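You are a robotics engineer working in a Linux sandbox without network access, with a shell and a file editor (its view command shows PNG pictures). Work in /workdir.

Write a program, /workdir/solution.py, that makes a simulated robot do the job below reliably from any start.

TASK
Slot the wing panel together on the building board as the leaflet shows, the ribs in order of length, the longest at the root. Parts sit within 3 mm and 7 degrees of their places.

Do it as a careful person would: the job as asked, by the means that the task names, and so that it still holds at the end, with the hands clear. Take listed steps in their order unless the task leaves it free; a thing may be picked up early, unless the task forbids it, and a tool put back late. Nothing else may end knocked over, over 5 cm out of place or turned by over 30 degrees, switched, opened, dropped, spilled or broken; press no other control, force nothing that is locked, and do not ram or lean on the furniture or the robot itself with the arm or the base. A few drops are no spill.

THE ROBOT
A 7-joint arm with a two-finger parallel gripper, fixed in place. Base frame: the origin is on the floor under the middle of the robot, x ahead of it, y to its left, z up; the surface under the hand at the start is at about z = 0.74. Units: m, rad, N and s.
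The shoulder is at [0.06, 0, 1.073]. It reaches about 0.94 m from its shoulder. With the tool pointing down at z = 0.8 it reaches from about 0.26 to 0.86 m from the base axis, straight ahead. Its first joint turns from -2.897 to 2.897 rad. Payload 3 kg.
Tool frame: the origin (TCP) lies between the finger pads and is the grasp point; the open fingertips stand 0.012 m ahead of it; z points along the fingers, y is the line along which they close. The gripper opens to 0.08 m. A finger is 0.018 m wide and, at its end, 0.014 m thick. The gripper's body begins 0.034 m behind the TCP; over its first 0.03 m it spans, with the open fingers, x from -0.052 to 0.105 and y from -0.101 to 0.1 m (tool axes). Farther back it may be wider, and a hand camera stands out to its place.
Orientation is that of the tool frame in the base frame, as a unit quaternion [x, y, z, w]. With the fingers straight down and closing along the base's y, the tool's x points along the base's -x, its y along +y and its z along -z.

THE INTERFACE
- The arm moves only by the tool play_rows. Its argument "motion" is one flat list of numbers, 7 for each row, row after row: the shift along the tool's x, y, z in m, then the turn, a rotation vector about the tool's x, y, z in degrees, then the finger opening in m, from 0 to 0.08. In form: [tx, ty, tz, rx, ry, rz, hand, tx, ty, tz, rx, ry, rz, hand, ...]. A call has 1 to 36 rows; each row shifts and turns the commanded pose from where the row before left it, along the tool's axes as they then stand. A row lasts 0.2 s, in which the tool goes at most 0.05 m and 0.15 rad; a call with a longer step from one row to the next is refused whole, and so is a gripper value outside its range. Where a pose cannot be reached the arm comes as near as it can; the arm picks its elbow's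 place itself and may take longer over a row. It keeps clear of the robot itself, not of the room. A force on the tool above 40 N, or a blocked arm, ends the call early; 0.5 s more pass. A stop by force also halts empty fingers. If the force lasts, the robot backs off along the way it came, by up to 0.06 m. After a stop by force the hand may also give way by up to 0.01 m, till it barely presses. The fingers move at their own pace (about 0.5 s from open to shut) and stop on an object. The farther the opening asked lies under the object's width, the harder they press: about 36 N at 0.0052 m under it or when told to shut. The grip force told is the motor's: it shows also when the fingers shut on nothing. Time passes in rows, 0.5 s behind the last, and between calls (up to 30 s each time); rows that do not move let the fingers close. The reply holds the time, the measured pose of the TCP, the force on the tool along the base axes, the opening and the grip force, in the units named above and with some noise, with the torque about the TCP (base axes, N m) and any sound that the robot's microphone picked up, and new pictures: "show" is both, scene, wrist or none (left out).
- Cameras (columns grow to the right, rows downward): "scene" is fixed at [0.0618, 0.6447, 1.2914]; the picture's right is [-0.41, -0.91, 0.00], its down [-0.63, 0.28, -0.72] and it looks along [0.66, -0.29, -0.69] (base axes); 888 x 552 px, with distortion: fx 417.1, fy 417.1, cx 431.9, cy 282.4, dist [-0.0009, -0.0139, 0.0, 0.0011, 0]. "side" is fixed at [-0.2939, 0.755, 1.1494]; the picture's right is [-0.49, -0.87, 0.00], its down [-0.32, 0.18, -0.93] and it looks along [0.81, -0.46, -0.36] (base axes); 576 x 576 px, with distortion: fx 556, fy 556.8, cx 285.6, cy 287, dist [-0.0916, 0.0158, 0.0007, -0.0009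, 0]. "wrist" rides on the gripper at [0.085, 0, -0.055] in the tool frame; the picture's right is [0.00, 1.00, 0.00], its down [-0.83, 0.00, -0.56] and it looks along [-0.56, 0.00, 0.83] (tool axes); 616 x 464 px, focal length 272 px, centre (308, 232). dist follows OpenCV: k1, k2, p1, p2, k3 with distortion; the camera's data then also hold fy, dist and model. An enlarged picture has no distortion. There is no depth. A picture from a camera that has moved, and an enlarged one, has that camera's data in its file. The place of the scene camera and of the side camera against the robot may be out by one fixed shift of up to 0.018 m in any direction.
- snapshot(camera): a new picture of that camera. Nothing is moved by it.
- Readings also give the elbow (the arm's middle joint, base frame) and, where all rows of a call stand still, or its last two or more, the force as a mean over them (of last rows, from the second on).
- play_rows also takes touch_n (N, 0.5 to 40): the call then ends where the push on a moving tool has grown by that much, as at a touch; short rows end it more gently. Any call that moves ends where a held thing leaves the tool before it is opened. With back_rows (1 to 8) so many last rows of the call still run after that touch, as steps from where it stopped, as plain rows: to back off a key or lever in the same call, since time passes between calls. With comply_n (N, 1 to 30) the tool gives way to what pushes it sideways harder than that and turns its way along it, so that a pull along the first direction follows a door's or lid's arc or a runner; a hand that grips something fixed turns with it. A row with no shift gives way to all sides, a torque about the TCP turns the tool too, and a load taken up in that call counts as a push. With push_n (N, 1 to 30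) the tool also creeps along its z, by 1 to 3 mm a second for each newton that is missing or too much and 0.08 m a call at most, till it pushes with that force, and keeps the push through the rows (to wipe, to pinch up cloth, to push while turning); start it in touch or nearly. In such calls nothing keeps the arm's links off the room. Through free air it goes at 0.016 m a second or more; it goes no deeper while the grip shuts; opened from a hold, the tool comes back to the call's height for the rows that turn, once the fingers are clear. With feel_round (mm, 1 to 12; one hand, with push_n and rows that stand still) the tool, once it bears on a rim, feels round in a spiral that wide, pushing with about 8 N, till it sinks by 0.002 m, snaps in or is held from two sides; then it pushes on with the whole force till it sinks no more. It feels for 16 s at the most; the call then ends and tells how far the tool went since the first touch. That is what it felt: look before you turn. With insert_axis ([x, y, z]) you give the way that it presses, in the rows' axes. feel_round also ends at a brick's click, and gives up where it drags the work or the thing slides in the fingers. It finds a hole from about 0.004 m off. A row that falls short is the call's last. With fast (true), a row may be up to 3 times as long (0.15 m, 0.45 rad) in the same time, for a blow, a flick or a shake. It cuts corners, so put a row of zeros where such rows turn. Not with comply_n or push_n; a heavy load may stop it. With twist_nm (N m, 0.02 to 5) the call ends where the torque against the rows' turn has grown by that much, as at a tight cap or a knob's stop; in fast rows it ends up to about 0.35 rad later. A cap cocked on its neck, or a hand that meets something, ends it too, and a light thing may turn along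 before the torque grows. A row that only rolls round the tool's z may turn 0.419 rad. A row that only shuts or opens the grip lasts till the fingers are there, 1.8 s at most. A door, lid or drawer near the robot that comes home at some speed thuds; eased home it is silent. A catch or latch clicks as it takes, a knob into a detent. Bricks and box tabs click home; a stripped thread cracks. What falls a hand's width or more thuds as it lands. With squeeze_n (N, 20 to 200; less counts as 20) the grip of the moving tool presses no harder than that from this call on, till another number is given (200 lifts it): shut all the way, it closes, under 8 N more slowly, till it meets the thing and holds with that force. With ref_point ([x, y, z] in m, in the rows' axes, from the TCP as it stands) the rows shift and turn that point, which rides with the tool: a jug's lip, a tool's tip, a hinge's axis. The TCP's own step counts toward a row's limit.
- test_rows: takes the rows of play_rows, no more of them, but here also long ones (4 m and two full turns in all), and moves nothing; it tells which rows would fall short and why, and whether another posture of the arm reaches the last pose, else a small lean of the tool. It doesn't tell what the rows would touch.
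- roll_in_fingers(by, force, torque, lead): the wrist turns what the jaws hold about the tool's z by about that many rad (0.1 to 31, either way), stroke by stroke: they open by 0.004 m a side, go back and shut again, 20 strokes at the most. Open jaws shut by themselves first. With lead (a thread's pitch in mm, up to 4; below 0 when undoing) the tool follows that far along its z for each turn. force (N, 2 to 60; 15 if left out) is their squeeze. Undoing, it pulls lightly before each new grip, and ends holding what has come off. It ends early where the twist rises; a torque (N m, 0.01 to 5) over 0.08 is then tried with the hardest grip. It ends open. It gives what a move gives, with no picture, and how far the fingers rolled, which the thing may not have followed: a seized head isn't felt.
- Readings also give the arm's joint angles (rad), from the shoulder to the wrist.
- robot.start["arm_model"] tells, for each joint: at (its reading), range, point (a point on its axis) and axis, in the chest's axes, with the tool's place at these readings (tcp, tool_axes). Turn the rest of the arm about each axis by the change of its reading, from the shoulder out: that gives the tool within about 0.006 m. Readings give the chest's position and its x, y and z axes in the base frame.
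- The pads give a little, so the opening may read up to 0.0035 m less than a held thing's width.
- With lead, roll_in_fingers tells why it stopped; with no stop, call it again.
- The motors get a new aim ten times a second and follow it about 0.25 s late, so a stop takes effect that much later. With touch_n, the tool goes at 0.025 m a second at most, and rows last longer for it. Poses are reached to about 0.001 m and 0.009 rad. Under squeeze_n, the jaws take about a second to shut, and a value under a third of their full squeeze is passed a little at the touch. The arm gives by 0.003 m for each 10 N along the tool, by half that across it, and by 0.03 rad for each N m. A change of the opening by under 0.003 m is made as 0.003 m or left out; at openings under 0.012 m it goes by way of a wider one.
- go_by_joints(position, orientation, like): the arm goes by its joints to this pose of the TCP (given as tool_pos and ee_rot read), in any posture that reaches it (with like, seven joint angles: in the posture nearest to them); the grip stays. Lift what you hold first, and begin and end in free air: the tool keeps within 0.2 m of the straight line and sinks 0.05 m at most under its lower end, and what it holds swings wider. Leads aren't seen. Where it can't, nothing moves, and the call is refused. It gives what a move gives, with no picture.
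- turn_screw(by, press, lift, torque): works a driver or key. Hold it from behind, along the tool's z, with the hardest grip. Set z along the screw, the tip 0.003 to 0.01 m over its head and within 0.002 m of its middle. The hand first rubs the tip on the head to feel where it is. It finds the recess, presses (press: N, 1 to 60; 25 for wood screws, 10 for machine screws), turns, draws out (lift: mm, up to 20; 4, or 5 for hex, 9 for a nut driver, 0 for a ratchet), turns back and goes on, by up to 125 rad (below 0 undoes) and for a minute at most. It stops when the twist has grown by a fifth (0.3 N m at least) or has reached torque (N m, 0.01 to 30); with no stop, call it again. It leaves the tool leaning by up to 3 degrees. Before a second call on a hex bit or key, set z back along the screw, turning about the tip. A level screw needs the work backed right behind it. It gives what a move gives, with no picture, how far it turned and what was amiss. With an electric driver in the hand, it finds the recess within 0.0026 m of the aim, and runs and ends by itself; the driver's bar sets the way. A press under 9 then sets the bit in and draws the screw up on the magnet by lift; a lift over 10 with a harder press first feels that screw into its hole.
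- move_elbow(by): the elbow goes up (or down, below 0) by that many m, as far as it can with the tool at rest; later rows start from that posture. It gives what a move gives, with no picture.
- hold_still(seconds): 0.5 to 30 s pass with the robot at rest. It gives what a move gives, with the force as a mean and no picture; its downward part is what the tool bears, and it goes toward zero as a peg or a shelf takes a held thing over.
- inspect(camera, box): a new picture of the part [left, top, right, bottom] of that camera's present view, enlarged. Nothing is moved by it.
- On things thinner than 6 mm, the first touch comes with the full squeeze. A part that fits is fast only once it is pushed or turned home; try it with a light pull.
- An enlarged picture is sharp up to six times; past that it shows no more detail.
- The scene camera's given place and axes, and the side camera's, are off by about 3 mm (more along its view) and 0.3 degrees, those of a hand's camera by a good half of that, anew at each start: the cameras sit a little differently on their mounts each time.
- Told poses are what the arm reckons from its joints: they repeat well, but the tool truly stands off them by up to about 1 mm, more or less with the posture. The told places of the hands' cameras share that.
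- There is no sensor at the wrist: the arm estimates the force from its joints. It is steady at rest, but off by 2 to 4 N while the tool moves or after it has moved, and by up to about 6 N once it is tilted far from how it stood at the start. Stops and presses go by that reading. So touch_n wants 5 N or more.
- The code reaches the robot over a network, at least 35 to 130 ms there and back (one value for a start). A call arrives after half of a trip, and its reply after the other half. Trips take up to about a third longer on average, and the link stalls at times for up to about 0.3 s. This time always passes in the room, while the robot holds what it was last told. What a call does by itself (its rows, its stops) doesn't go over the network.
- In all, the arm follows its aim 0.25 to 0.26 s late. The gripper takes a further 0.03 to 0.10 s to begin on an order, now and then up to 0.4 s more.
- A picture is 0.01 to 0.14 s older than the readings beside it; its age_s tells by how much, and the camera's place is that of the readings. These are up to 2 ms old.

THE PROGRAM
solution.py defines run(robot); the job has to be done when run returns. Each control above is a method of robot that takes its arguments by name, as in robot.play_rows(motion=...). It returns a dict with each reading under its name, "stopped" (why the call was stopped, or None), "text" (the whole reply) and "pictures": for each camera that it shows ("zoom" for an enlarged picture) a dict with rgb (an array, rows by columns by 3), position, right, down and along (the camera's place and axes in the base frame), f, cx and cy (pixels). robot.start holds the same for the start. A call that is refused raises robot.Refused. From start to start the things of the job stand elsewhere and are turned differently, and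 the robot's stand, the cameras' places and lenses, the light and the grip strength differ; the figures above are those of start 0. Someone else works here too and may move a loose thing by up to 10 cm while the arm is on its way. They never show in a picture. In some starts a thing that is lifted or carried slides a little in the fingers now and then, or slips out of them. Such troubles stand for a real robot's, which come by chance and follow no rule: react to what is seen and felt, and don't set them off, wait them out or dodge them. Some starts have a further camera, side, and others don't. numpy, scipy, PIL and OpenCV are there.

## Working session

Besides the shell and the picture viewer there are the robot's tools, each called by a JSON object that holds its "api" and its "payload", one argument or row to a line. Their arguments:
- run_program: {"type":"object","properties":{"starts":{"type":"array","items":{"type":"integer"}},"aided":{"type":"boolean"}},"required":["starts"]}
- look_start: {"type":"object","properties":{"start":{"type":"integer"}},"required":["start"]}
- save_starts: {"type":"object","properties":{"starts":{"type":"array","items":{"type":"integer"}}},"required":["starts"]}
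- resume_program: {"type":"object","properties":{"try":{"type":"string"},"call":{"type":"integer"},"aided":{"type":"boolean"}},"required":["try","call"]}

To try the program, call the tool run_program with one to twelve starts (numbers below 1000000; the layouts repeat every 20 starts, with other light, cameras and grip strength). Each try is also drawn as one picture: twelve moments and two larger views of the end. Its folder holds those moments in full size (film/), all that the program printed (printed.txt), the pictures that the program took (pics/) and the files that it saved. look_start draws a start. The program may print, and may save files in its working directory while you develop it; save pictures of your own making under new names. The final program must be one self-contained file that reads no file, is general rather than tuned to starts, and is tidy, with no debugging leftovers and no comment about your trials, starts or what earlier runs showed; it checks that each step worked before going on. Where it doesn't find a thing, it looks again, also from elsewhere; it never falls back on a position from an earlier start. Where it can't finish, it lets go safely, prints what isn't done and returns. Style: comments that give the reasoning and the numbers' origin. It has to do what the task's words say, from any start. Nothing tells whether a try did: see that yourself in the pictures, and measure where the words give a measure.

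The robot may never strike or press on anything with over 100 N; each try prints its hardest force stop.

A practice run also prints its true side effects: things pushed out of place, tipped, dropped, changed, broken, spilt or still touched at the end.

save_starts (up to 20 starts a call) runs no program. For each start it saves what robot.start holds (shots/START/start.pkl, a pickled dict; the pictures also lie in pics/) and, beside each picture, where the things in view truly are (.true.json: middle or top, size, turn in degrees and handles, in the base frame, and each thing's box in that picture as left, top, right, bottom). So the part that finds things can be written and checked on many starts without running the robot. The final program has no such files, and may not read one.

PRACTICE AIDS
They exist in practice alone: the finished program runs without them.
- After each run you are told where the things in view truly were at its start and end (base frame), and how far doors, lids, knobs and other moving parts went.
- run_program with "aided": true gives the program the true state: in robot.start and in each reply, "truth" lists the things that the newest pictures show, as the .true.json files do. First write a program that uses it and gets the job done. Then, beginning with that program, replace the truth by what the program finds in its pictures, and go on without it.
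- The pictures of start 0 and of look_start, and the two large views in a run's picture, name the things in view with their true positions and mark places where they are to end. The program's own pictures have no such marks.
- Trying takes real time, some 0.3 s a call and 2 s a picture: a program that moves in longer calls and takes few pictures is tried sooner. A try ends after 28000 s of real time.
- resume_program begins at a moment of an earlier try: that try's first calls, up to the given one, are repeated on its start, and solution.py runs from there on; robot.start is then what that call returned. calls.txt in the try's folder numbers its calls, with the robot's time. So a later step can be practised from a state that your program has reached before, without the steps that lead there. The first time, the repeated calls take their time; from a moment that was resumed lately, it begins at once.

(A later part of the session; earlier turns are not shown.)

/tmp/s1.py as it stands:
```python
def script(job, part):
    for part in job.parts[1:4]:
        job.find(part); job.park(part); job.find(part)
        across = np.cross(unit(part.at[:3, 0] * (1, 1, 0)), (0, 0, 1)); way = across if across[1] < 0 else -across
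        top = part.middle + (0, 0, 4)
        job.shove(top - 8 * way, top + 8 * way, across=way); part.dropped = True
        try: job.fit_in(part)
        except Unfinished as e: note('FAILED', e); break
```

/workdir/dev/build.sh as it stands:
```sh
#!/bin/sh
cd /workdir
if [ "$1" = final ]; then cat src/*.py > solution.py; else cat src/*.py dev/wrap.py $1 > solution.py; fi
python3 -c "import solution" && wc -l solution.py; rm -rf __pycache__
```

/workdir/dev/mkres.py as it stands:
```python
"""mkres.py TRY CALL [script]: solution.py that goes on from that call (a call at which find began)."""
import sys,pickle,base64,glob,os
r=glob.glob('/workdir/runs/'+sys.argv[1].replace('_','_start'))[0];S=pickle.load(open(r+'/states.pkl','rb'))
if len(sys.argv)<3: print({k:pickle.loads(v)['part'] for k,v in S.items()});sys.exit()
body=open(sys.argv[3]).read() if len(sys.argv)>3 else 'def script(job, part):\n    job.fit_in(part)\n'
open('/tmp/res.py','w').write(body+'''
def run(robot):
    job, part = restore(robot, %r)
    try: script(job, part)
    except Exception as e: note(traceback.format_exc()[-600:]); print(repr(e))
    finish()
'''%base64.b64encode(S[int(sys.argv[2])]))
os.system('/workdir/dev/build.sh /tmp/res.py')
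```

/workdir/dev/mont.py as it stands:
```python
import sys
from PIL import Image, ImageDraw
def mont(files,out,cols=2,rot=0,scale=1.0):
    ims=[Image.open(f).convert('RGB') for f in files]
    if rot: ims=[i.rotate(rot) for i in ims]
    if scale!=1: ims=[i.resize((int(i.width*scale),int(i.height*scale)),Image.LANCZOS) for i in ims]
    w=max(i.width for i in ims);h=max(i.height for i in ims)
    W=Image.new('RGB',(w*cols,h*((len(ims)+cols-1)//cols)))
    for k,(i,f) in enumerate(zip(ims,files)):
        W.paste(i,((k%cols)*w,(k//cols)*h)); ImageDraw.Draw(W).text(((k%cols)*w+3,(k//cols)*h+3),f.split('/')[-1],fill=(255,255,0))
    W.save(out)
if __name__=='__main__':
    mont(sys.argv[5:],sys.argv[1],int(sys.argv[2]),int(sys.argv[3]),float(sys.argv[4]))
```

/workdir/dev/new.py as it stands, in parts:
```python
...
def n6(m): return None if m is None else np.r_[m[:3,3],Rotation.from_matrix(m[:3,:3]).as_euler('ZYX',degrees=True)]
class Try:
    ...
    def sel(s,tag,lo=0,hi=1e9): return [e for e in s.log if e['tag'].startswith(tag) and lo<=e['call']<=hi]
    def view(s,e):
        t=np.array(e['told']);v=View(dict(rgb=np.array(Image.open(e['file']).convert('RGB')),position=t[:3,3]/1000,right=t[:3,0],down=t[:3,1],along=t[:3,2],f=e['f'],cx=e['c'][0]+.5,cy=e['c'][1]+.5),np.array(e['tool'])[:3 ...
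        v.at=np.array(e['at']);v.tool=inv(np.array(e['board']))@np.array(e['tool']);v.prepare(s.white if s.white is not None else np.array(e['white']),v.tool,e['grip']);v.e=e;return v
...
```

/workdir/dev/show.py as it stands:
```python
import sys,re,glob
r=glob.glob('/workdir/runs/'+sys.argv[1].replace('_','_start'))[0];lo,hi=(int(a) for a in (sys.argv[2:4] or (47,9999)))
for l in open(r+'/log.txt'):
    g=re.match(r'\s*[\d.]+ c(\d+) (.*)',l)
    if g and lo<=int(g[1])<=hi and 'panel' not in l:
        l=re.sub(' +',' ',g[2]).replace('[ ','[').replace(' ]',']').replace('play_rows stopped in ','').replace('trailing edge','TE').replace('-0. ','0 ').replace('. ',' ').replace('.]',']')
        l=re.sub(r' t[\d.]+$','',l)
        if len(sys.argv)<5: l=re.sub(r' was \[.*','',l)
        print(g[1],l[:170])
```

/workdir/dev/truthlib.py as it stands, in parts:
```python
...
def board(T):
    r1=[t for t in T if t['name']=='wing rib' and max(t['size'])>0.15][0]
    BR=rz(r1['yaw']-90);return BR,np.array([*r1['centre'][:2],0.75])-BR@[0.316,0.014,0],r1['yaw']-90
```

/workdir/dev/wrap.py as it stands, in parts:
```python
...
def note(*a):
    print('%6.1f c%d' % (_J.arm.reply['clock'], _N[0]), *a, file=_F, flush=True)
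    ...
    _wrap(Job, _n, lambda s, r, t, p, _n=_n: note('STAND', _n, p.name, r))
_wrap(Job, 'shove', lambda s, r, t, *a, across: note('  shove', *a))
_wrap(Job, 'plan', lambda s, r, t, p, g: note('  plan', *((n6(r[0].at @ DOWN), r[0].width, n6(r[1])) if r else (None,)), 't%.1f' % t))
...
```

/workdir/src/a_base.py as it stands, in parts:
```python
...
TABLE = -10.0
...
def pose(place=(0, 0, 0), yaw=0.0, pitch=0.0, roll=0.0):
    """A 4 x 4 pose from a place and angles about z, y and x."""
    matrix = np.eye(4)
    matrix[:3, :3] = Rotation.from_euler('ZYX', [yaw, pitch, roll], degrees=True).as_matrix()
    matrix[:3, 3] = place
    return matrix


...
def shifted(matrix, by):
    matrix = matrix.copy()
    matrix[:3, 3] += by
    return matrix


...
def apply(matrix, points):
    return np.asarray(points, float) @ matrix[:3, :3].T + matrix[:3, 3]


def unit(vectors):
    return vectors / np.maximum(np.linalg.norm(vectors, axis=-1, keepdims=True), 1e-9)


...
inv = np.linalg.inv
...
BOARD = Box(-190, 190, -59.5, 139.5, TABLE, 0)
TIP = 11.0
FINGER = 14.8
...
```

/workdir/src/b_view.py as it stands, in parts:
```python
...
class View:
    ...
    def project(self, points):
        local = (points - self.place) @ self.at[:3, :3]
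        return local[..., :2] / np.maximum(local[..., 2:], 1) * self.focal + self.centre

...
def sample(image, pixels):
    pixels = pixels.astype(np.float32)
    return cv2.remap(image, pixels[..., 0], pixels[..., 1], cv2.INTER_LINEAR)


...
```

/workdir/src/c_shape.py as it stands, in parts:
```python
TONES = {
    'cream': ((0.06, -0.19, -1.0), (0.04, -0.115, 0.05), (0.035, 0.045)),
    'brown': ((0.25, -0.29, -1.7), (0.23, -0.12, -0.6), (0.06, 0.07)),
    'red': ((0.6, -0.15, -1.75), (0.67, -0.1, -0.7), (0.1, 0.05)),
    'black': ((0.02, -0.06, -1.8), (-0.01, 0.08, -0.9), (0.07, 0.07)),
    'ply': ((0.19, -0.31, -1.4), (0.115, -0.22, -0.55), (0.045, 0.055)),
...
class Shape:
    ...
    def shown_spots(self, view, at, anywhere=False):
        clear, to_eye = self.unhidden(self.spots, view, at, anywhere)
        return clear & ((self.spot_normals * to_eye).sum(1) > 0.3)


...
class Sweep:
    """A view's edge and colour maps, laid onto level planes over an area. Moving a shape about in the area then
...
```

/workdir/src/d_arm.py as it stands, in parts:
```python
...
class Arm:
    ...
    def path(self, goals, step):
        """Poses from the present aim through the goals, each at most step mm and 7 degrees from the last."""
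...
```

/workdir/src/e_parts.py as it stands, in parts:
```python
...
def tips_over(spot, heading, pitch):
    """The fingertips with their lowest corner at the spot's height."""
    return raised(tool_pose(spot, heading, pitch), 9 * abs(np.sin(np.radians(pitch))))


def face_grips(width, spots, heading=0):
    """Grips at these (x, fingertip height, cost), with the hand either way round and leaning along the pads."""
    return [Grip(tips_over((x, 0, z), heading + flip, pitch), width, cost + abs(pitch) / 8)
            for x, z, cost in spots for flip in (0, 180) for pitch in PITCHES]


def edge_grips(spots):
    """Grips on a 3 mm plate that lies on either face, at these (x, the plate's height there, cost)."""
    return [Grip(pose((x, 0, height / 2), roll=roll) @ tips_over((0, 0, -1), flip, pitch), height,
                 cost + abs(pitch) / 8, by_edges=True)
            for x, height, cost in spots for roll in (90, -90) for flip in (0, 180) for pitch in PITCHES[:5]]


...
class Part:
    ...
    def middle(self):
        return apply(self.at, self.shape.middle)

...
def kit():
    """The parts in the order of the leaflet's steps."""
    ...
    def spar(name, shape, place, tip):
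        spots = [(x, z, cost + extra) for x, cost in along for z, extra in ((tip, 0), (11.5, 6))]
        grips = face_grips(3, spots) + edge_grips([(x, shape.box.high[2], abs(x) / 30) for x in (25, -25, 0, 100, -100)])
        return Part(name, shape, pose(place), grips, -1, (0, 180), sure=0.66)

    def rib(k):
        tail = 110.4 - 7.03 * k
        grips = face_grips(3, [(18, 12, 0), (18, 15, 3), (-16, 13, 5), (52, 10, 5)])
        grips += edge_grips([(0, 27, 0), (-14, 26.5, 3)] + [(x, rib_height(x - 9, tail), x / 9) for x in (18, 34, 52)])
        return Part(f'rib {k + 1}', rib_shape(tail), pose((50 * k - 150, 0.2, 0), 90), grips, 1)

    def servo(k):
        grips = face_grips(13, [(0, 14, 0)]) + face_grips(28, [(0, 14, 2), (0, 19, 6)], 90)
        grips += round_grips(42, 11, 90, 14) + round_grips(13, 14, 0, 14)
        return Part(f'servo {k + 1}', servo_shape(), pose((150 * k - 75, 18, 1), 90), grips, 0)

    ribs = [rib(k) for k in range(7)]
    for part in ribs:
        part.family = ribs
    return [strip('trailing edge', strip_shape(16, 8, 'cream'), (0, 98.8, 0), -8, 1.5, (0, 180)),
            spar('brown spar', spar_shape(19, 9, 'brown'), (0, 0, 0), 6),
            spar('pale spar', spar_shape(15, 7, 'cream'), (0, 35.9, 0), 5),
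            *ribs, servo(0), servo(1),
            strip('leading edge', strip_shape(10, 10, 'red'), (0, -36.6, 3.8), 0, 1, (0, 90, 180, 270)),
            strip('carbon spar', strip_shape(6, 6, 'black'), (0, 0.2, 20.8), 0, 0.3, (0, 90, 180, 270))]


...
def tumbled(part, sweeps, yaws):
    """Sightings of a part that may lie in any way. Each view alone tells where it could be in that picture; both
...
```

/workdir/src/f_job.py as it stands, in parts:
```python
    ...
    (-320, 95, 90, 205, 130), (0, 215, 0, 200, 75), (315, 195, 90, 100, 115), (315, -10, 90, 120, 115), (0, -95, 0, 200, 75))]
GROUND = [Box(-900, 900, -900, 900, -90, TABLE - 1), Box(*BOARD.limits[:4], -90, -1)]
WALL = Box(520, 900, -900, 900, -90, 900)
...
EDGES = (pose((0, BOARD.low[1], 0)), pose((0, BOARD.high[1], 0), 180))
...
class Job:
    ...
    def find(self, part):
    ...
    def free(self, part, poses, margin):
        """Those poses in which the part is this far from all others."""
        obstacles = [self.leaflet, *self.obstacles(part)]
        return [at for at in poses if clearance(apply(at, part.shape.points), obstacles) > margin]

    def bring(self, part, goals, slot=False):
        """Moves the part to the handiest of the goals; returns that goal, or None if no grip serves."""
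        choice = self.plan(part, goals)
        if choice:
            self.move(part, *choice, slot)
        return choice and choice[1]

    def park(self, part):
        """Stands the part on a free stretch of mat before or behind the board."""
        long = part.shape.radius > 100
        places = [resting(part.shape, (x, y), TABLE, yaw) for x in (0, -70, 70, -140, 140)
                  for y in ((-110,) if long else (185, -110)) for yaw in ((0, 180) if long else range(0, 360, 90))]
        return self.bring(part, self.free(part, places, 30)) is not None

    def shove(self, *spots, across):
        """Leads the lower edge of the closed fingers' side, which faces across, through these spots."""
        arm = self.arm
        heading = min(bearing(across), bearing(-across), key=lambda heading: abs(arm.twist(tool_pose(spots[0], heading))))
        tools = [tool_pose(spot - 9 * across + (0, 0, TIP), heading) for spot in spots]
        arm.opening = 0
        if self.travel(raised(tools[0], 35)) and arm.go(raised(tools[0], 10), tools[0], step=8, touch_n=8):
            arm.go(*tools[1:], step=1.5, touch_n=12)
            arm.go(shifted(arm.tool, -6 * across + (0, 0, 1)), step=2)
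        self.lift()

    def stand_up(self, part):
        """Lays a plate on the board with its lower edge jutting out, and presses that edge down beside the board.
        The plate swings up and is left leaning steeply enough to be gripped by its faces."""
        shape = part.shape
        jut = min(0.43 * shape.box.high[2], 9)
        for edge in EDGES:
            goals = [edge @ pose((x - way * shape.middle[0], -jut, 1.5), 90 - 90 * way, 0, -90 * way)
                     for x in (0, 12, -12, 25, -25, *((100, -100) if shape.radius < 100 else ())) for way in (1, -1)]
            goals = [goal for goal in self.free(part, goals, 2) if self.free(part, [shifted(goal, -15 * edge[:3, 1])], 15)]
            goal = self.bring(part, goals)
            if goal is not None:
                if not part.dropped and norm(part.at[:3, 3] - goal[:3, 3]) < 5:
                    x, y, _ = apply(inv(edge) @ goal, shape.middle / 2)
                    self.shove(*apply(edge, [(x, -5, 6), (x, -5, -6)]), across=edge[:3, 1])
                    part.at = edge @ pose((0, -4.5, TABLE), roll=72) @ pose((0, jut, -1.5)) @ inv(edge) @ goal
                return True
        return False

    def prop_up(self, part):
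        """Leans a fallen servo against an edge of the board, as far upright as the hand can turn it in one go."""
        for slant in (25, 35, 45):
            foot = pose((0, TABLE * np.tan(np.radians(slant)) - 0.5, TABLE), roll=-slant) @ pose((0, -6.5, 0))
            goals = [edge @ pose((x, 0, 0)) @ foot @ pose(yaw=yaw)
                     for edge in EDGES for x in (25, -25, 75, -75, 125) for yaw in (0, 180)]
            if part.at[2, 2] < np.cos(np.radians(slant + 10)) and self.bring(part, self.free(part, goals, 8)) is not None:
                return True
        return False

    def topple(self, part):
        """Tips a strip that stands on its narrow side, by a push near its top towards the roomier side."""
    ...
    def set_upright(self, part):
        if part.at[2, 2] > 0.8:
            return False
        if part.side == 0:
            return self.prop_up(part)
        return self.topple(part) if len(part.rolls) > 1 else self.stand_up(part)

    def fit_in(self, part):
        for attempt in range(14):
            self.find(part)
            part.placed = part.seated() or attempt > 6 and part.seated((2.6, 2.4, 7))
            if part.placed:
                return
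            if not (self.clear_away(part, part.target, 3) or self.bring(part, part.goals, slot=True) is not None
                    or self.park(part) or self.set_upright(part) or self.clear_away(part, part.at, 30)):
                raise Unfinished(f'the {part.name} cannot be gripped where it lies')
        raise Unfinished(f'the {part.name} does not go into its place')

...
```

View /tmp/a.png

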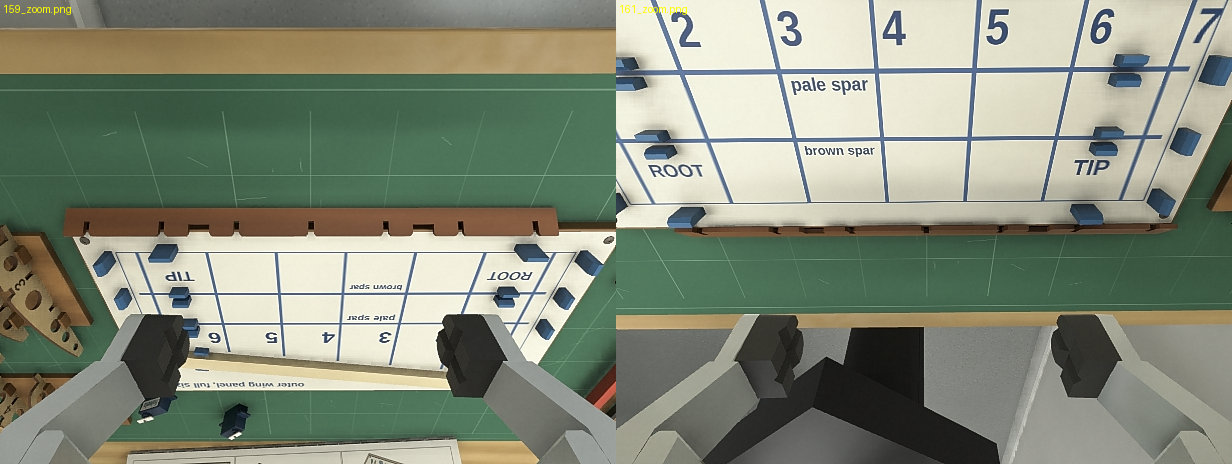

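```bash
cd /workdir && python3 - <<'E'
p='src/a_base.py';s=open(p).read()
s=s.replace("TIP = 11.0","TIP = 12.0");open(p,'w').write(s)
p='src/e_parts.py';s=open(p).read()
s=s.replace("((tip, 0), (11.5, 6))","((tip, 0), (10.5, 6))").replace("[(18, 12, 0), (18, 15, 3), (-16, 13, 5), (52, 10, 5)]","[(18, 11, 0), (18, 14, 3), (-16, 12, 5), (52, 9, 5)]")
s=s.replace("face_grips(13, [(0, 14, 0)]) + face_grips(28, [(0, 14, 2), (0, 19, 6)], 90)","face_grips(13, [(0, 13, 0)]) + face_grips(28, [(0, 13, 2), (0, 18, 6)], 90)")
s=s.replace("-8, 1.5, (0, 180))","-8, 0.5, (0, 180))").replace("(0, 0, 0), 6),","(0, 0, 0), 5),").replace("(0, 35.9, 0), 5)","(0, 35.9, 0), 4)").replace("0, 1, (0, 90, 180, 270))","0, 0, (0, 90, 180, 270))").replace("0, 0.3, (0, 90, 180, 270))","0, -0.3, (0, 90, 180, 270))")
s=s.replace("tips_over((0, 0, -1), flip, pitch)","tips_over((0, 0, -1.5), flip, pitch)")
open(p,'w').write(s)
p='src/f_job.py';s=open(p).read()
old=s[s.index("    def stand_up("):s.index("    def prop_up(")]
s=s.replace(old,'''    def stand_up(self, part):
        """Lays a plate on the board with its lower edge jutting out, and presses that edge down beside the board.
        The plate swings up and is left leaning steeply enough to be gripped by its faces."""
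        shape = part.shape
        jut = min(0.47 * shape.box.high[2] - 2, 8.5)
        for edge in EDGES:
            x, y, z = apply(inv(edge) @ part.at, shape.middle * (0.5, 0, 0))
            if -25 < y < -7 and z < TABLE + 3 and part.at[:3, 2] @ (edge[:3, 1] + (0, 0, 1)) > 1.25:
                self.shove(*apply(edge, [(x, y - 6, TABLE + 0.8), (x, -5.5, TABLE + 0.8)]), across=edge[:3, 1])
                break
        else:
            goals = {edge @ pose((x - way * shape.middle[0], -jut, 1.5), 90 - 90 * way, 0, -90 * way): edge}
        return False

''') if False else s
new='''    def stand_up(self, part):
        """Lays a plate on the board with its lower edge jutting out, and presses that edge down beside the board.
        The plate swings up and is left leaning steeply enough to be gripped by its faces."""
        shape = part.shape
        jut = min(0.47 * shape.box.high[2] - 2, 8.5)
        for edge in EDGES:
            goals = [edge @ pose((x - way * shape.middle[0], -jut, 1.5), 90 - 90 * way, 0, -90 * way)
                     for x in (0, 12, -12, 25, -25, *((100, -100) if shape.radius < 100 else ())) for way in (1, -1)]
            goals = [goal for goal in self.free(part, goals, 2) if self.free(part, [shifted(goal, -15 * edge[:3, 1])], 15)]
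            if self.bring(part, goals):
                if abs(apply(inv(edge), part.at[:3, 3])[1] + jut) < 3:
                    self.steepen(part, edge, [(2 - jut, 6), (2 - jut, 1.5), (-6.5, -3), (-6.5, TABLE + 1)])
                return True
        return False

    def steepen(self, part, edge, path):
        """Leads the fingers along this path (y, z) beside the board's edge, then pushes the plate's foot in."""
        at = inv(edge) @ part.at
        x = apply(at, part.shape.middle / 2)[0]
        self.shove(*apply(edge, [(x, y, z) for y, z in (*path, (-5.5, TABLE + 1))]), across=edge[:3, 1])
        part.at = edge @ pose((at[0, 3], -4, TABLE), roll=-16) @ pose(yaw=0 if at[0, 0] > 0 else 180)

'''
s=s.replace(old,new)
s=s.replace('''        """Moves the part to the handiest of the goals; returns that goal, or None if no grip serves."""''','''        """Tries to move the part to the handiest of the goals; False if no grip serves for any of them."""''')
s=s.replace("return choice and choice[1]","return bool(choice)").replace(") is not None\n\n    def shove",")\n\n    def shove").replace("self.free(part, goals, 8)) is not None:","self.free(part, goals, 8)):").replace("slot=True) is not None","slot=True)")
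s=s.replace("""        return self.topple(part) if len(part.rolls) > 1 else self.stand_up(part)
""","""        if len(part.rolls) > 1:
            return self.topple(part)
        for edge in EDGES:
            at = inv(edge) @ part.at
            if -25 < at[1, 3] < -6 and at[2, 3] < TABLE + 3 and min(at[1:3, 2]) > 0.3 and abs(at[0, 0]) > 0.99:
                self.steepen(part, edge, [(at[1, 3] - 6, TABLE + 1)])
                return True
        return self.stand_up(part)
""")
open(p,'w').write(s)
p='dev/wrap.py';s=open(p).read()
s=s.replace("lambda s, r, t, *a, across: note('  shove', *a)","lambda s, r, t, *a, across: note('  shove', a[0], a[-1])")
open(p,'w').write(s)
E
python3 dev/mkres.py 018_28 71 /tmp/s1.py
```

```text
1439 solution.py
```

{"api": "resume_program", "payload": {
  "try": "018_start28",
  "call": 71
}}

```text
start 28: the program ran to its end; ended at 376 s after 91 calls; force stops 0; side effects: none; picture: runs/020_start28/film.png
truly, at the start (base frame, m): main spar middle [0.259, 0.693, 0.757], turned 45.0 degrees; low spar middle [0.282, 0.67, 0.755], turned 45.0 degrees; trailing edge middle [0.389, 0.616, 0.752], turned 43.0 degrees; leading edge middle [0.332, 0.62, 0.753], turned 45.0 degrees; carbon spar middle [0.306, 0.646, 0.751], turned 45.0 degrees; wing rib middle [0.684, 0.147, 0.759], turned 45.0 degrees; wing rib middle [0.791, 0.282, 0.759], turned 45.0 degrees; wing rib middle [0.622, 0.198, 0.759], turned 45.0 degrees; wing rib middle [0.814, 0.249, 0.759], turned 45.0 degrees; wing rib middle [0.702, 0.108, 0.759], turned 45.0 degrees; wing rib middle [0.643, 0.162, 0.759], turned 45.0 degrees; wing rib middle [0.75, 0.298, 0.759], turned 45.0 degrees; wing servo middle [0.69, 0.338, 0.755], turned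 -108.0 degrees; wing servo middle [0.667, 0.42, 0.755], turned 91.0 degrees; battery deck middle [0.207, 0.745, 0.748], turned -45.0 degrees; orange propeller middle [0.081, 0.696, 0.747], turned -45.0 degrees
truly, at the end (base frame, m): main spar middle [0.451, 0.359, 0.759], turned 135.0 degrees; low spar middle [0.368, 0.276, 0.741], turned 135.0 degrees; trailing edge middle [0.522, 0.429, 0.754], turned 127.0 degrees; leading edge middle [0.332, 0.62, 0.753], turned 45.0 degrees; carbon spar middle [0.306, 0.646, 0.751], turned 45.0 degrees; wing rib middle [0.684, 0.147, 0.759], turned 45.0 degrees; wing rib middle [0.791, 0.282, 0.759], turned 45.0 degrees; wing rib middle [0.622, 0.198, 0.759], turned 45.0 degrees; wing rib middle [0.814, 0.249, 0.759], turned 45.0 degrees; wing rib middle [0.702, 0.108, 0.759], turned 45.0 degrees; wing rib middle [0.643, 0.162, 0.759], turned 45.0 degrees; wing rib middle [0.75, 0.298, 0.759], turned 45.0 degrees; wing servo middle [0.69, 0.338, 0.755], turned -108.0 degrees; wing servo middle [0.667, 0.42, 0.755], turned 91.0 degrees
```

```bash
cd /workdir && python3 dev/show.py 020_28 20 999 | grep -v "plan None\|WIDE\|False$"
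```

```text
23 close brown spar True 102 [-372 99.8 -2.5 90 -0.1 -0.4] 102 82 78
28  shove [-380.1 99.8 11] [-364.1 99.8 11]
38 close brown spar True 94 [-372.1 99.9 -1.8 90 0 11.7] 94 74 58
38  plan [0 0 17 0 0 0] 3 [0 0 0 180 0 0]
43  pick [-372.2 99.4 -1.9 90 0 12.2] w2.8 [-2.4 -0.5 0.7]
47  stop row 9: touch [0.6 0 17.6] [1.3 2.2 0.4] w2.8
47  seat [0.1 0 -0.1] [1.3 2.2 0.4]
54 close brown spar True 100 [0.1 0.1 -0.8 180 0 -0.4] 100 81 79
59 close pale spar True 110 [-338.8 100 -2.4 90 0 0.4] 110 91 88
59  plan [0 0 16 0 0 0] 3 [0 -110 -10 180 0 0]
63  pick [-338.7 99.7 -2 90 -0.2 0.4] w2.5 [-0.5 0.3 -0.5]
67  stop row 11: touch [0.2 -108.6 5.4] [1.9 0.9 1.6] w2.8
70 STAND park pale spar True
74 close pale spar True 110 [0.5 -108.4 -10.4 -180 0 -0.3] 110 90 75
79  shove [0.5 -100.4 1.1] [0.5 -116.4 1.1]
91 close pale spar True 89 [0.5 -110.1 -9 -180 0 -89.6] 89 73 73
91 FAILED the pale spar cannot be gripped where it lies
91 END cpu 42
```

```bash
cd /workdir && python3 dev/show.py 020_28 0 22; sed -i 's/GROUND = \[Box(-900, 900, -900, 900, -90, TABLE - 1), Box(\*BOARD.limits\[:4\], -90, -1)\]/GROUND = [Box(-900, 900, -900, 900, -90, TABLE - 2), Box(*BOARD.limits[:4], -90, -2)]/' src/f_job.py; grep -n "^GROUND" src/f_job.py
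cat > /tmp/s1.py <<'E'
def script(job, part):
    for part in job.parts[2:5]:
        job.find(part); job.park(part); job.find(part)
        across = np.cross(unit(part.at[:3, 0] * (1, 1, 0)), (0, 0, 1)); way = across if across[1] < 0 else -across
        top = part.middle + (0, 0, 4)
        job.shove(top - 8 * way, top + 8 * way, across=way); part.dropped = True
        try: job.fit_in(part)
        except Unfinished as e: note('FAILED', e); break
E
python3 dev/mkres.py 018_28 113 /tmp/s1.py
```

```text
6 close brown spar True 100 [-371.5 99.9 -2.7 90 0 -0.3] 100 83 79
6  plan [0 0 17 0 0 0] 3 [0 -110 -10 180 0 0]
10  pick [-371.7 99.6 -2.1 90 0 -0.1] w2.8 [-0.1 0.1 -0.4]
11  STOP row 2: the held thing left the tool [-372 99.7 34.1] [1.1 2.4 -0.1] w0.0
13 STAND park brown spar True
6:GROUND = [Box(-900, 900, -900, 900, -90, TABLE - 2), Box(*BOARD.limits[:4], -90, -2)]
1439 solution.py
```

{"api": "resume_program", "payload": {
  "try": "018_start28",
  "call": 113
}}

```text
start 28: the program ran to its end; ended at 752 s after 154 calls; force stops 0; side effects: none; picture: runs/021_start28/film.png
truly, at the start (base frame, m): main spar middle [0.259, 0.693, 0.757], turned 45.0 degrees; low spar middle [0.282, 0.67, 0.755], turned 45.0 degrees; trailing edge middle [0.389, 0.616, 0.752], turned 43.0 degrees; leading edge middle [0.332, 0.62, 0.753], turned 45.0 degrees; carbon spar middle [0.306, 0.646, 0.751], turned 45.0 degrees; wing rib middle [0.684, 0.147, 0.759], turned 45.0 degrees; wing rib middle [0.791, 0.282, 0.759], turned 45.0 degrees; wing rib middle [0.622, 0.198, 0.759], turned 45.0 degrees; wing rib middle [0.814, 0.249, 0.759], turned 45.0 degrees; wing rib middle [0.702, 0.108, 0.759], turned 45.0 degrees; wing rib middle [0.643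, 0.162, 0.759], turned 45.0 degrees; wing rib middle [0.75, 0.298, 0.759], turned 45.0 degrees; wing servo middle [0.69, 0.338, 0.755], turned -108.0 degrees; wing servo middle [0.667, 0.42, 0.755], turned 91.0 degrees; battery deck middle [0.207, 0.745, 0.748], turned -45.0 degrees; orange propeller middle [0.081, 0.696, 0.747], turned -45.0 degrees
truly, at the end (base frame, m): main spar middle [0.451, 0.36, 0.759], turned 135.0 degrees; low spar middle [0.476, 0.385, 0.757], turned -45.0 degrees; trailing edge middle [0.522, 0.429, 0.754], turned 127.0 degrees; leading edge middle [0.332, 0.62, 0.753], turned 45.0 degrees; carbon spar middle [0.306, 0.646, 0.751], turned 45.0 degrees; wing rib middle [0.385, 0.271, 0.747], turned 45.0 degrees; wing rib middle [0.791, 0.282, 0.759], turned 45.0 degrees; wing rib middle [0.622, 0.198, 0.759], turned 45.0 degrees; wing rib middle [0.814, 0.249, 0.759], turned 45.0 degrees; wing rib middle [0.702, 0.108, 0.759], turned 45.0 degrees; wing rib middle [0.643, 0.162, 0.759], turned 45.0 degrees; wing rib middle [0.75, 0.298, 0.759], turned 45.0 degrees; wing servo middle [0.69, 0.338, 0.755], turned -108.0 degrees; wing servo middle [0.667, 0.42, 0.755], turned 91.0 degrees; wing leaflet middle [0.747, 0.592, 0.873], turned -39.0 degrees; blue paint tin middle [1.024, 0.387, 0.767], turned 171.0 degrees
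```

```bash
cd /workdir && python3 dev/show.py 021_28 20 999 | grep -v "plan None\|WIDE\|False$"
```

```text
23 close pale spar True 112 [-0.4 -110.3 -10.3 -179.8 0 0.1] 112 91 77
28  shove [-0.4 -102.2 1.2] [-0.3 -118.2 1.2]
40 close pale spar True 91 [-0.3 -111.4 -8.9 -179.8 0 -89.8] 91 75 74
40  plan [0 -10.5 7.5 0 0 90] 15.0 [25 -64.5 1.5 0 0 -90]
44  stop row 4: touch [-0.4 -119.3 2.3] [-0.6 1.6 0.4] w21.6
45  pick [-0.1 -111.7 -8 -179.8 0 -89.8] w14.0 [-0.2 0 -0.1]
57  shove [24.9 -62.5 6] [24.9 -65 -9]
57 STAND pale spar True
62 close pale spar True 90 [25 -66.1 -10.3 0 0 -10.7] 90 74 73
62  plan [0 0 22.5 180 0 0] 3 [0 35.9 0 0 0 0]
66  pick [25.5 -65.8 -10 0 0.1 -10.3] w2.2 [0.1 -0.1 0.1]
70  stop row 9: touch [0.6 36.3 25.7] [1.3 2.1 -1.5] w2.2
71  seat [0.2 0 -0.2] [3.5 0.8 3.1]
79 close pale spar True 98 [-0.5 35.9 -0.4 0 0 -0.1] 98 80 68
84 close rib 1 True 116 [315.1 -19.7 -4.3 90 0 -0] 116 67 3 63 2
84  plan [18 0 23 0 0 0] 3 [0 -144.3 -10 90 0 0]
89  pick [315 -20 -4.1 90 -0.1 0.3] w2.5 [-0.3 0.4 -0.2]
93  stop row 12: touch [0.3 -126.5 16.9] [0.6 1.3 0.2] w2.5
96 STAND park rib 1 True
100 close rib 1 False 62 [0.1 -151.8 -8 90 -6.3 0.3] 112 2 62 58 3
108 close rib 1 True 121 [0.3 -142.6 -7.8 90 -4.9 0.1] 121 62 50
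113  shove [-7.6 -109.5 12.5] [8.4 -109.5 12.5]
154 FAILED the rib 1 was not found
154 END cpu 237
```

```bash
cd /workdir && python3 - <<'E'
import sys;sys.path.insert(0,'/workdir/dev')
from new import *
t=Try('021_28');E=t.sel('look_widely:rib');F=[e['file'] for e in E]
mont(F[:2],'/tmp/a.png',2,0,1)
V=[t.view(e) for e in E[:2]];p=kit()[3]
TONES['ply']=((0.19, -0.31, -1.4), (0.1, -0.2, -0.1), (0.06, 0.07))
TONES['burnt']=((0.23, -0.2, -1.8), (0.24, -0.17, -0.9), (0.06, 0.07))
S=[Sweep(v,pose((0,-110,0)),(55,55),80) for v in V]
R=sorted(tumbled(p,S,90+1.5*p.shape.step*np.arange(-14,15)),key=lambda x:-x[0])
for s,a,q in R[:3]: print(round(s,2),n6(a),q.name)
np.set_printoptions(precision=2);at=R[0][1];sh=p.shape
for v in V:
    shown=sh.shown_spots(v,at)
    for tone in set(sh.spot_tones[shown]):
        k=shown&(sh.spot_tones==tone);c=sample(v.colours,v.project(apply(at,sh.spots[k])[None]))[0];print(tone,k.sum(),np.median(c,0),np.std(c,0))
E
```

```text
1.18 [   0.4 -142.5   -7.7   90.    -4.9    0.1] rib 1
0.52 [ -16.9 -152.1   -1.5   83.2   -5.6   37.2] rib 2
burnt 50 [ 0.23 -0.18 -0.98] [0.01 0.01 0.05]
ply 33 [ 0.11 -0.26 -0.97] [0.03 0.03 0.1 ]
burnt 50 [ 0.23 -0.19 -1.06] [0.01 0.01 0.06]
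ply 33 [ 0.1  -0.26 -0.62] [0.03 0.05 0.16]
```

View /tmp/a.png

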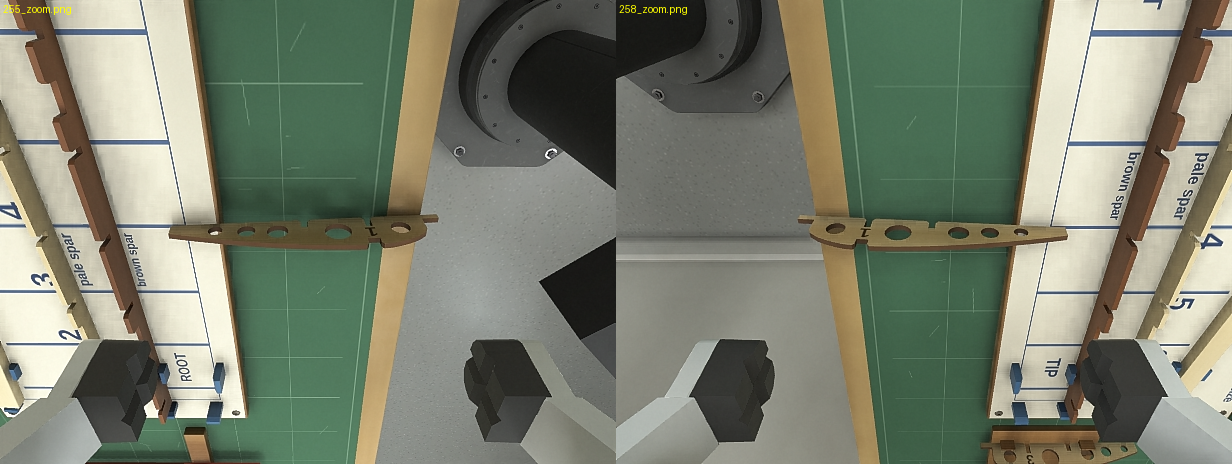

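```bash
cd /workdir; ls; wc -l src/*.py dev/*; cat src/a_base.py src/b_view.py
```

```text
dev
pics
runs
shots
solution.py
src
start0
   106 src/a_base.py
   197 src/b_view.py
   284 src/c_shape.py
   128 src/d_arm.py
   157 src/e_parts.py
   469 src/f_job.py
    71 dev/ba.py
   189 dev/base1.py
   147 dev/baselib.py
     4 dev/build.sh
    12 dev/closes.py
   170 dev/collect.py
    11 dev/data.py
    33 dev/drop.py
    27 dev/e1.py
    12 dev/e2.py
    56 dev/explib.py
   384 dev/fits.pkl
    32 dev/hull.py
     2 dev/mkdrop.sh
    13 dev/mkres.py
    13 dev/mont.py
    24 dev/new.py
    20 dev/offline.py
    17 dev/parts.py
    11 dev/rep.py
     9 dev/show.py
    27 dev/tones.py
    13 dev/truthlib.py
    27 dev/vis.py
    84 dev/wrap.py
  2749 total
import cv2
import numpy as np
from scipy.optimize import least_squares
from scipy.spatial.transform import Rotation

TABLE = -10.0
BOARD_HEIGHT = 750.0


def pose(place=(0, 0, 0), yaw=0.0, pitch=0.0, roll=0.0):
    """A 4 x 4 pose from a place and angles about z, y and x."""
    matrix = np.eye(4)
    matrix[:3, :3] = Rotation.from_euler('ZYX', [yaw, pitch, roll], degrees=True).as_matrix()
    matrix[:3, 3] = place
    return matrix


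def nudge(step):
    """A 4 x 4 pose from a shift (mm) and a rotation vector (rad)."""
    matrix = np.eye(4)
    matrix[:3, :3] = Rotation.from_rotvec(step[3:6]).as_matrix()
    matrix[:3, 3] = step[:3]
    return matrix


def shifted(matrix, by):
    matrix = matrix.copy()
    matrix[:3, 3] += by
    return matrix


def raised(matrix, by):
    return shifted(matrix, (0, 0, by))


def apply(matrix, points):
    return np.asarray(points, float) @ matrix[:3, :3].T + matrix[:3, 3]


def unit(vectors):
    return vectors / np.maximum(np.linalg.norm(vectors, axis=-1, keepdims=True), 1e-9)


def direction(angle):
    return np.array([np.cos(np.radians(angle)), np.sin(np.radians(angle)), 0.0])


def bearing(vector):
    return np.degrees(np.arctan2(vector[1], vector[0]))


def lattice(xs, ys, zs):
    return np.stack(np.meshgrid(xs, ys, zs, indexing='ij'), -1).reshape(-1, 3).astype(float)


def spaced(low, high, step):
    return np.linspace(low, high, max(2, int(np.ceil((high - low) / step)) + 1))


inv = np.linalg.inv
norm = np.linalg.norm


class Box:
    """An upright or posed box, as an obstacle."""

    def __init__(self, x0, x1, y0, y1, z0, z1, at=None):
        self.limits = (x0, x1, y0, y1, z0, z1)
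        self.low, self.high = np.array([x0, y0, z0], float), np.array([x1, y1, z1], float)
        self.at = np.eye(4) if at is None else at

    def placed(self, at):
        return Box(*self.limits, at @ self.at)

    def corners(self):
        return apply(self.at, lattice(*zip(self.low, self.high)))

    def skin(self, step):
        """Points on the faces, at most step apart."""
        points = lattice(*(spaced(a, b, step) for a, b in zip(self.low, self.high)))
        return apply(self.at, points[((points == self.low) | (points == self.high)).any(1)])

    def distance(self, points):
        """Signed distance of each point, negative inside."""
        local = (points - self.at[:3, 3]) @ self.at[:3, :3]
        out = np.maximum(self.low - local, local - self.high)
        return norm(np.maximum(out, 0), axis=-1) + np.minimum(out.max(-1), 0)

    def hides(self, eye, points):
        """Whether the line of sight from the eye to each point passes through the box."""
        start = (eye - self.at[:3, 3]) @ self.at[:3, :3]
        rays = (points - eye) @ self.at[:3, :3] + 1e-9
        a, b = (self.low - start) / rays, (self.high - start) / rays
        return np.maximum(np.minimum(a, b).max(-1), 0) < np.minimum(np.maximum(a, b).min(-1), 1)


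BOARD = Box(-190, 190, -59.5, 139.5, TABLE, 0)
TIP = 12.0
FINGER = 14.8


def finger_boxes(opening):
    """The two fingers in the tool frame: the pad section, then two steps for the flaring stem."""
    steps = ((9, FINGER, -7, TIP), (10, 22, -18, -7), (10, 33, -34, -18))
    return [Box(-half, half, opening / 2, opening / 2 + thick, back, front, pose(yaw=side))
            for side in (0, 180) for half, thick, back, front in steps]


TOE = 14.0


class View:
    """One picture with its camera; self.at is the camera's pose in the board frame."""

    def __init__(self, picture, tool_place=None):
        self.rgb = picture['rgb']
        self.focal = picture['f']
        self.centre = np.array([picture['cx'], picture['cy']]) - 0.5
        self.told = pose(1000 * np.array(picture['position']))
        axes = np.column_stack([picture['right'], picture['down'], picture['along']])
        self.told[:3, :3] = Rotation.from_matrix(axes).as_matrix()
        self.tool_place = tool_place
        self.at = self.told
        self.blockers = []
        self.colours = self.tensor = self.grain = None

    def prepare(self, white, tool, opening):
        """Works out colours and edges, and notes where the fingers block the view."""
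        logs = np.log(np.float32((self.rgb + TOE) / white))
        logs = np.where(self.rgb > 250, logs.max(2, keepdims=True), logs)
        red, green, blue = cv2.split(cv2.GaussianBlur(logs, (0, 0), 0.8))
        self.colours = cv2.merge([red - green, blue - green, green])
        soft = cv2.GaussianBlur(logs, (0, 0), 0.9)
        right, down = (cv2.Scharr(soft, -1, *order, scale=1 / 32) for order in ((1, 0), (0, 1)))
        self.tensor = np.dstack([(right * right).sum(2), (right * down).sum(2), (down * down).sum(2)])
        self.grain = 0.012 + 1.5 * np.sqrt(np.median(self.tensor[::4, ::4, 0] + self.tensor[::4, ::4, 2]))
        self.blockers = [BOARD.placed(pose((0, 0, -1.5))), *(box.placed(tool) for box in finger_boxes(opening))]

    def edge_strength(self, tensor, normal):
        """How much more the colour changes along this picture direction than across it, in grains."""
        u, v = normal[..., 0], normal[..., 1]
        along = tensor[..., 0] * u * u + 2 * tensor[..., 1] * u * v + tensor[..., 2] * v * v
        return np.sqrt(np.maximum(3 * along - 2 * (tensor[..., 0] + tensor[..., 2]), 0)) / self.grain

    def sees(self, points):
        clear = self.inside(self.project(points))
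        for box in self.blockers:
            clear &= ~box.hides(self.place, points)
        return clear

    @property
    def place(self):
        return self.at[:3, 3]

    def project(self, points):
        local = (points - self.place) @ self.at[:3, :3]
        return local[..., :2] / np.maximum(local[..., 2:], 1) * self.focal + self.centre

    def back(self, pixels, height):
        """Where the rays of these pixels meet a level plane."""
        rays = np.c_[(pixels - self.centre) / self.focal, np.ones(len(pixels))] @ self.at[:3, :3].T
        return self.place + rays * ((height - self.place[2]) / rays[:, 2:])

    def inside(self, pixels, border=2):
        return ((pixels >= border) & (pixels < np.array(self.rgb.shape[1::-1]) - 1 - border)).all(-1)


def sample(image, pixels):
    pixels = pixels.astype(np.float32)
    return cv2.remap(image, pixels[..., 0], pixels[..., 1], cv2.INTER_LINEAR)


RIB_LINES = (-148.6, -99.0, -49.4, 0.2, 49.8, 99.1, 148.8)
PLAN = np.array([(0, x, y) for k, x in enumerate(RIB_LINES) for y in range(-34, 104 - 7 * k, 4)
                 if min(abs(y), abs(y - 36)) > 5]
                + [(1, x, y) for y in (0.6, 35.9, -40.4) for x in range(-110, 110, 5)
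                   if abs((x + 25) % 50 - 25) > 6])


def printed_lines(view, reach):
    """The rows of PLAN whose line shows within reach mm of where it is expected, and its pixels there."""
    points = np.c_[PLAN[:, 1:], np.zeros(len(PLAN))]
    across = np.eye(3)[PLAN[:, 0].astype(int)]
    offsets = np.linspace(-reach, reach, 41)
    pixels = view.project(points[:, None] + offsets[:, None] * across[:, None])
    red = sample(view.rgb[..., 0].astype(np.float32), pixels)
    left, right = red[:, :3].mean(1), red[:, -3:].mean(1)
    ink = 1 - red / np.maximum(np.linspace(left, right, 41).T, 1)
    good = view.inside(pixels).all(1) & (np.abs(left - right) < 0.05 * (left + right)) & (ink.max(1) > 0.15)
    ink = np.maximum(ink - 0.3 * ink.max(1, keepdims=True), 0)
    ink /= np.maximum(ink.sum(1, keepdims=True), 1e-9)
    middle = ink @ offsets
    good &= np.sqrt((ink * (offsets - middle[:, None]) ** 2).sum(1)) < 1.2
    return PLAN[good], view.project(points + middle[:, None] * across)[good]


def line_errors(view, lines, pixels):
    rows, axis = np.arange(len(lines)), lines[:, 0].astype(int)
    return view.back(pixels, 0)[rows, axis] - lines[rows, 1 + axis]


def white_level(views):
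    """The colour that the board's paper has in these pictures; where that is clipped, the mat stands in for it."""
    def colour(points):
        seen = [sample(view.rgb, view.project(points[None]))[0, view.sees(points)] for view in views]
        return np.median(np.vstack(seen), axis=0)

    board = colour(lattice((-125, -75, -25, 25, 75, 125), (-25, 18, 75), [0]))
    mat = colour(lattice(np.arange(-180, 181, 15), (-80, 165, 180, 195), [TABLE]))
    return board + TOE if board.max() < 245 else (mat + TOE) / (0.367, 0.523, 0.455)


class Mount:
    """How the hand camera really sits, and with that the pose of each of its pictures."""

    def __init__(self, on_tool):
        self.on_tool = on_tool
        self.correction = np.eye(4)
        self.lean = np.eye(3)
        self.white = np.full(3, 200.0)

    def camera(self, view):
        matrix = np.eye(4)
        matrix[:3, :3] = self.lean @ view.told[:3, :3]
        matrix[:3, 3] = view.tool_place - matrix[:3, :3] @ inv(self.on_tool)[:3, 3]
        return matrix @ self.correction

    def calibrate(self, views, board):
        """Fits the mount and the board's pose to the printed lines; returns that pose and the rms misfit."""
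        spread = np.r_[[3] * 3, [0.005] * 3, [0.0015] * 3, 100, 100, 20, 1,
                       np.tile([0.2] * 3 + [0.0005] * 3, len(views))]

        def place(x):
            self.correction, self.lean = nudge(x[:6]), Rotation.from_rotvec(x[6:9]).as_matrix()
            moved = board @ pose(x[9:12], np.degrees(x[12]))
            for view, own in zip(views, x[13:].reshape(-1, 6)):
                view.at = inv(moved) @ self.camera(view) @ nudge(own)
            return moved

        def errors(x):
            place(x)
            return np.concatenate([line_errors(view, *lines) for view, lines in zip(views, found)])

        x = np.zeros(len(spread))
        for reach in (8, 5, 3):
            place(x)
            found = [printed_lines(view, reach) for view in views]
            x = least_squares(lambda x: np.r_[errors(x) / 0.5, x / spread], x, loss='soft_l1',
                              x_scale=np.minimum(spread, 1), max_nfev=15).x
        good = np.sum(np.abs(errors(x)) < 0.5)
        self.white = white_level(views)
        return place(x), good


def from_above(view, image, xs, ys, height):
    """A map of the view laid onto a level plane, with x down its rows and y along them."""
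    return sample(np.float32(image), view.project(lattice(xs, ys, [height])).reshape(len(xs), len(ys), 2))


def paper(view):
    """Where the picture is white: even the weakest colour is near its brightest."""
    weakest = cv2.blur(view.rgb.min(2), (3, 3))
    return weakest > 0.68 * np.percentile(weakest, 98)


def rough_board(views, shoulder):
    """The pose in the base frame of the best white rectangle of the board's size with green mat round it."""
    xs, ys = np.arange(-500, 1100, 4), np.arange(-1100, 1100, 4)
    white = sum(from_above(view, paper(view), xs, ys, BOARD_HEIGHT) for view in views)
    green = sum(from_above(view, view.rgb[..., 1] > 1.15 * view.rgb[..., 0], xs, ys, BOARD_HEIGHT) for view in views)
    middle, half = (BOARD.low + BOARD.high) / 2, (BOARD.high - BOARD.low) / 2
    around = np.arange(-240, 241, 4)
    best, board = -1, None
    for yaw in range(0, 180, 2):
        outside = (np.abs(apply(pose(yaw=-yaw), lattice(around, around, [0]))) - half)[:, :2].max(1)
        outside = outside.reshape(len(around), -1)
        inner, ring = np.float32(outside < 0), np.float32((outside > 0) & (outside < 20))
        scores = cv2.filter2D(white, -1, inner / inner.sum()) * cv2.filter2D(green, -1, ring / ring.sum())
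        row, column = np.unravel_index(scores.argmax(), scores.shape)
        if scores.max() > best:
            best, board = scores.max(), pose((xs[row], ys[column], BOARD_HEIGHT), yaw)
    if apply(inv(board), shoulder)[1] > 0:
        board = board @ pose(yaw=180)
    return board @ pose((0, -middle[1], 0))


def leaflet_foot(view):
    """The middle and direction of the leaflet's lower edge as a pose, or None. That edge stands on the table,
    so it is where the white begins behind the board."""
    xs, ys = np.arange(-400, 400, 2.0), np.arange(170, 480, 1.0)
    white = cv2.erode(from_above(view, paper(view), xs, ys, TABLE), np.ones((1, 7))) > 0.5
    feet = np.c_[xs, ys[white.argmax(1)] - 3][white.any(1)]
    best = feet[:0]
    for slope in np.arange(-0.4, 0.4, 0.01):
        heights = feet[:, 1] - slope * feet[:, 0]
        near = np.abs(heights - heights[:, None]) < 3
        if len(feet) and near.sum(1).max() > len(best):
            best = feet[near[near.sum(1).argmax()]]
    if len(best) < 100:
        return None
    slope, height = np.polyfit(*best.T, 1)
    middle = np.percentile(best[:, 0], (2, 98)).mean()
    return pose((middle, height + slope * middle, TABLE), np.degrees(np.arctan(slope)))
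```

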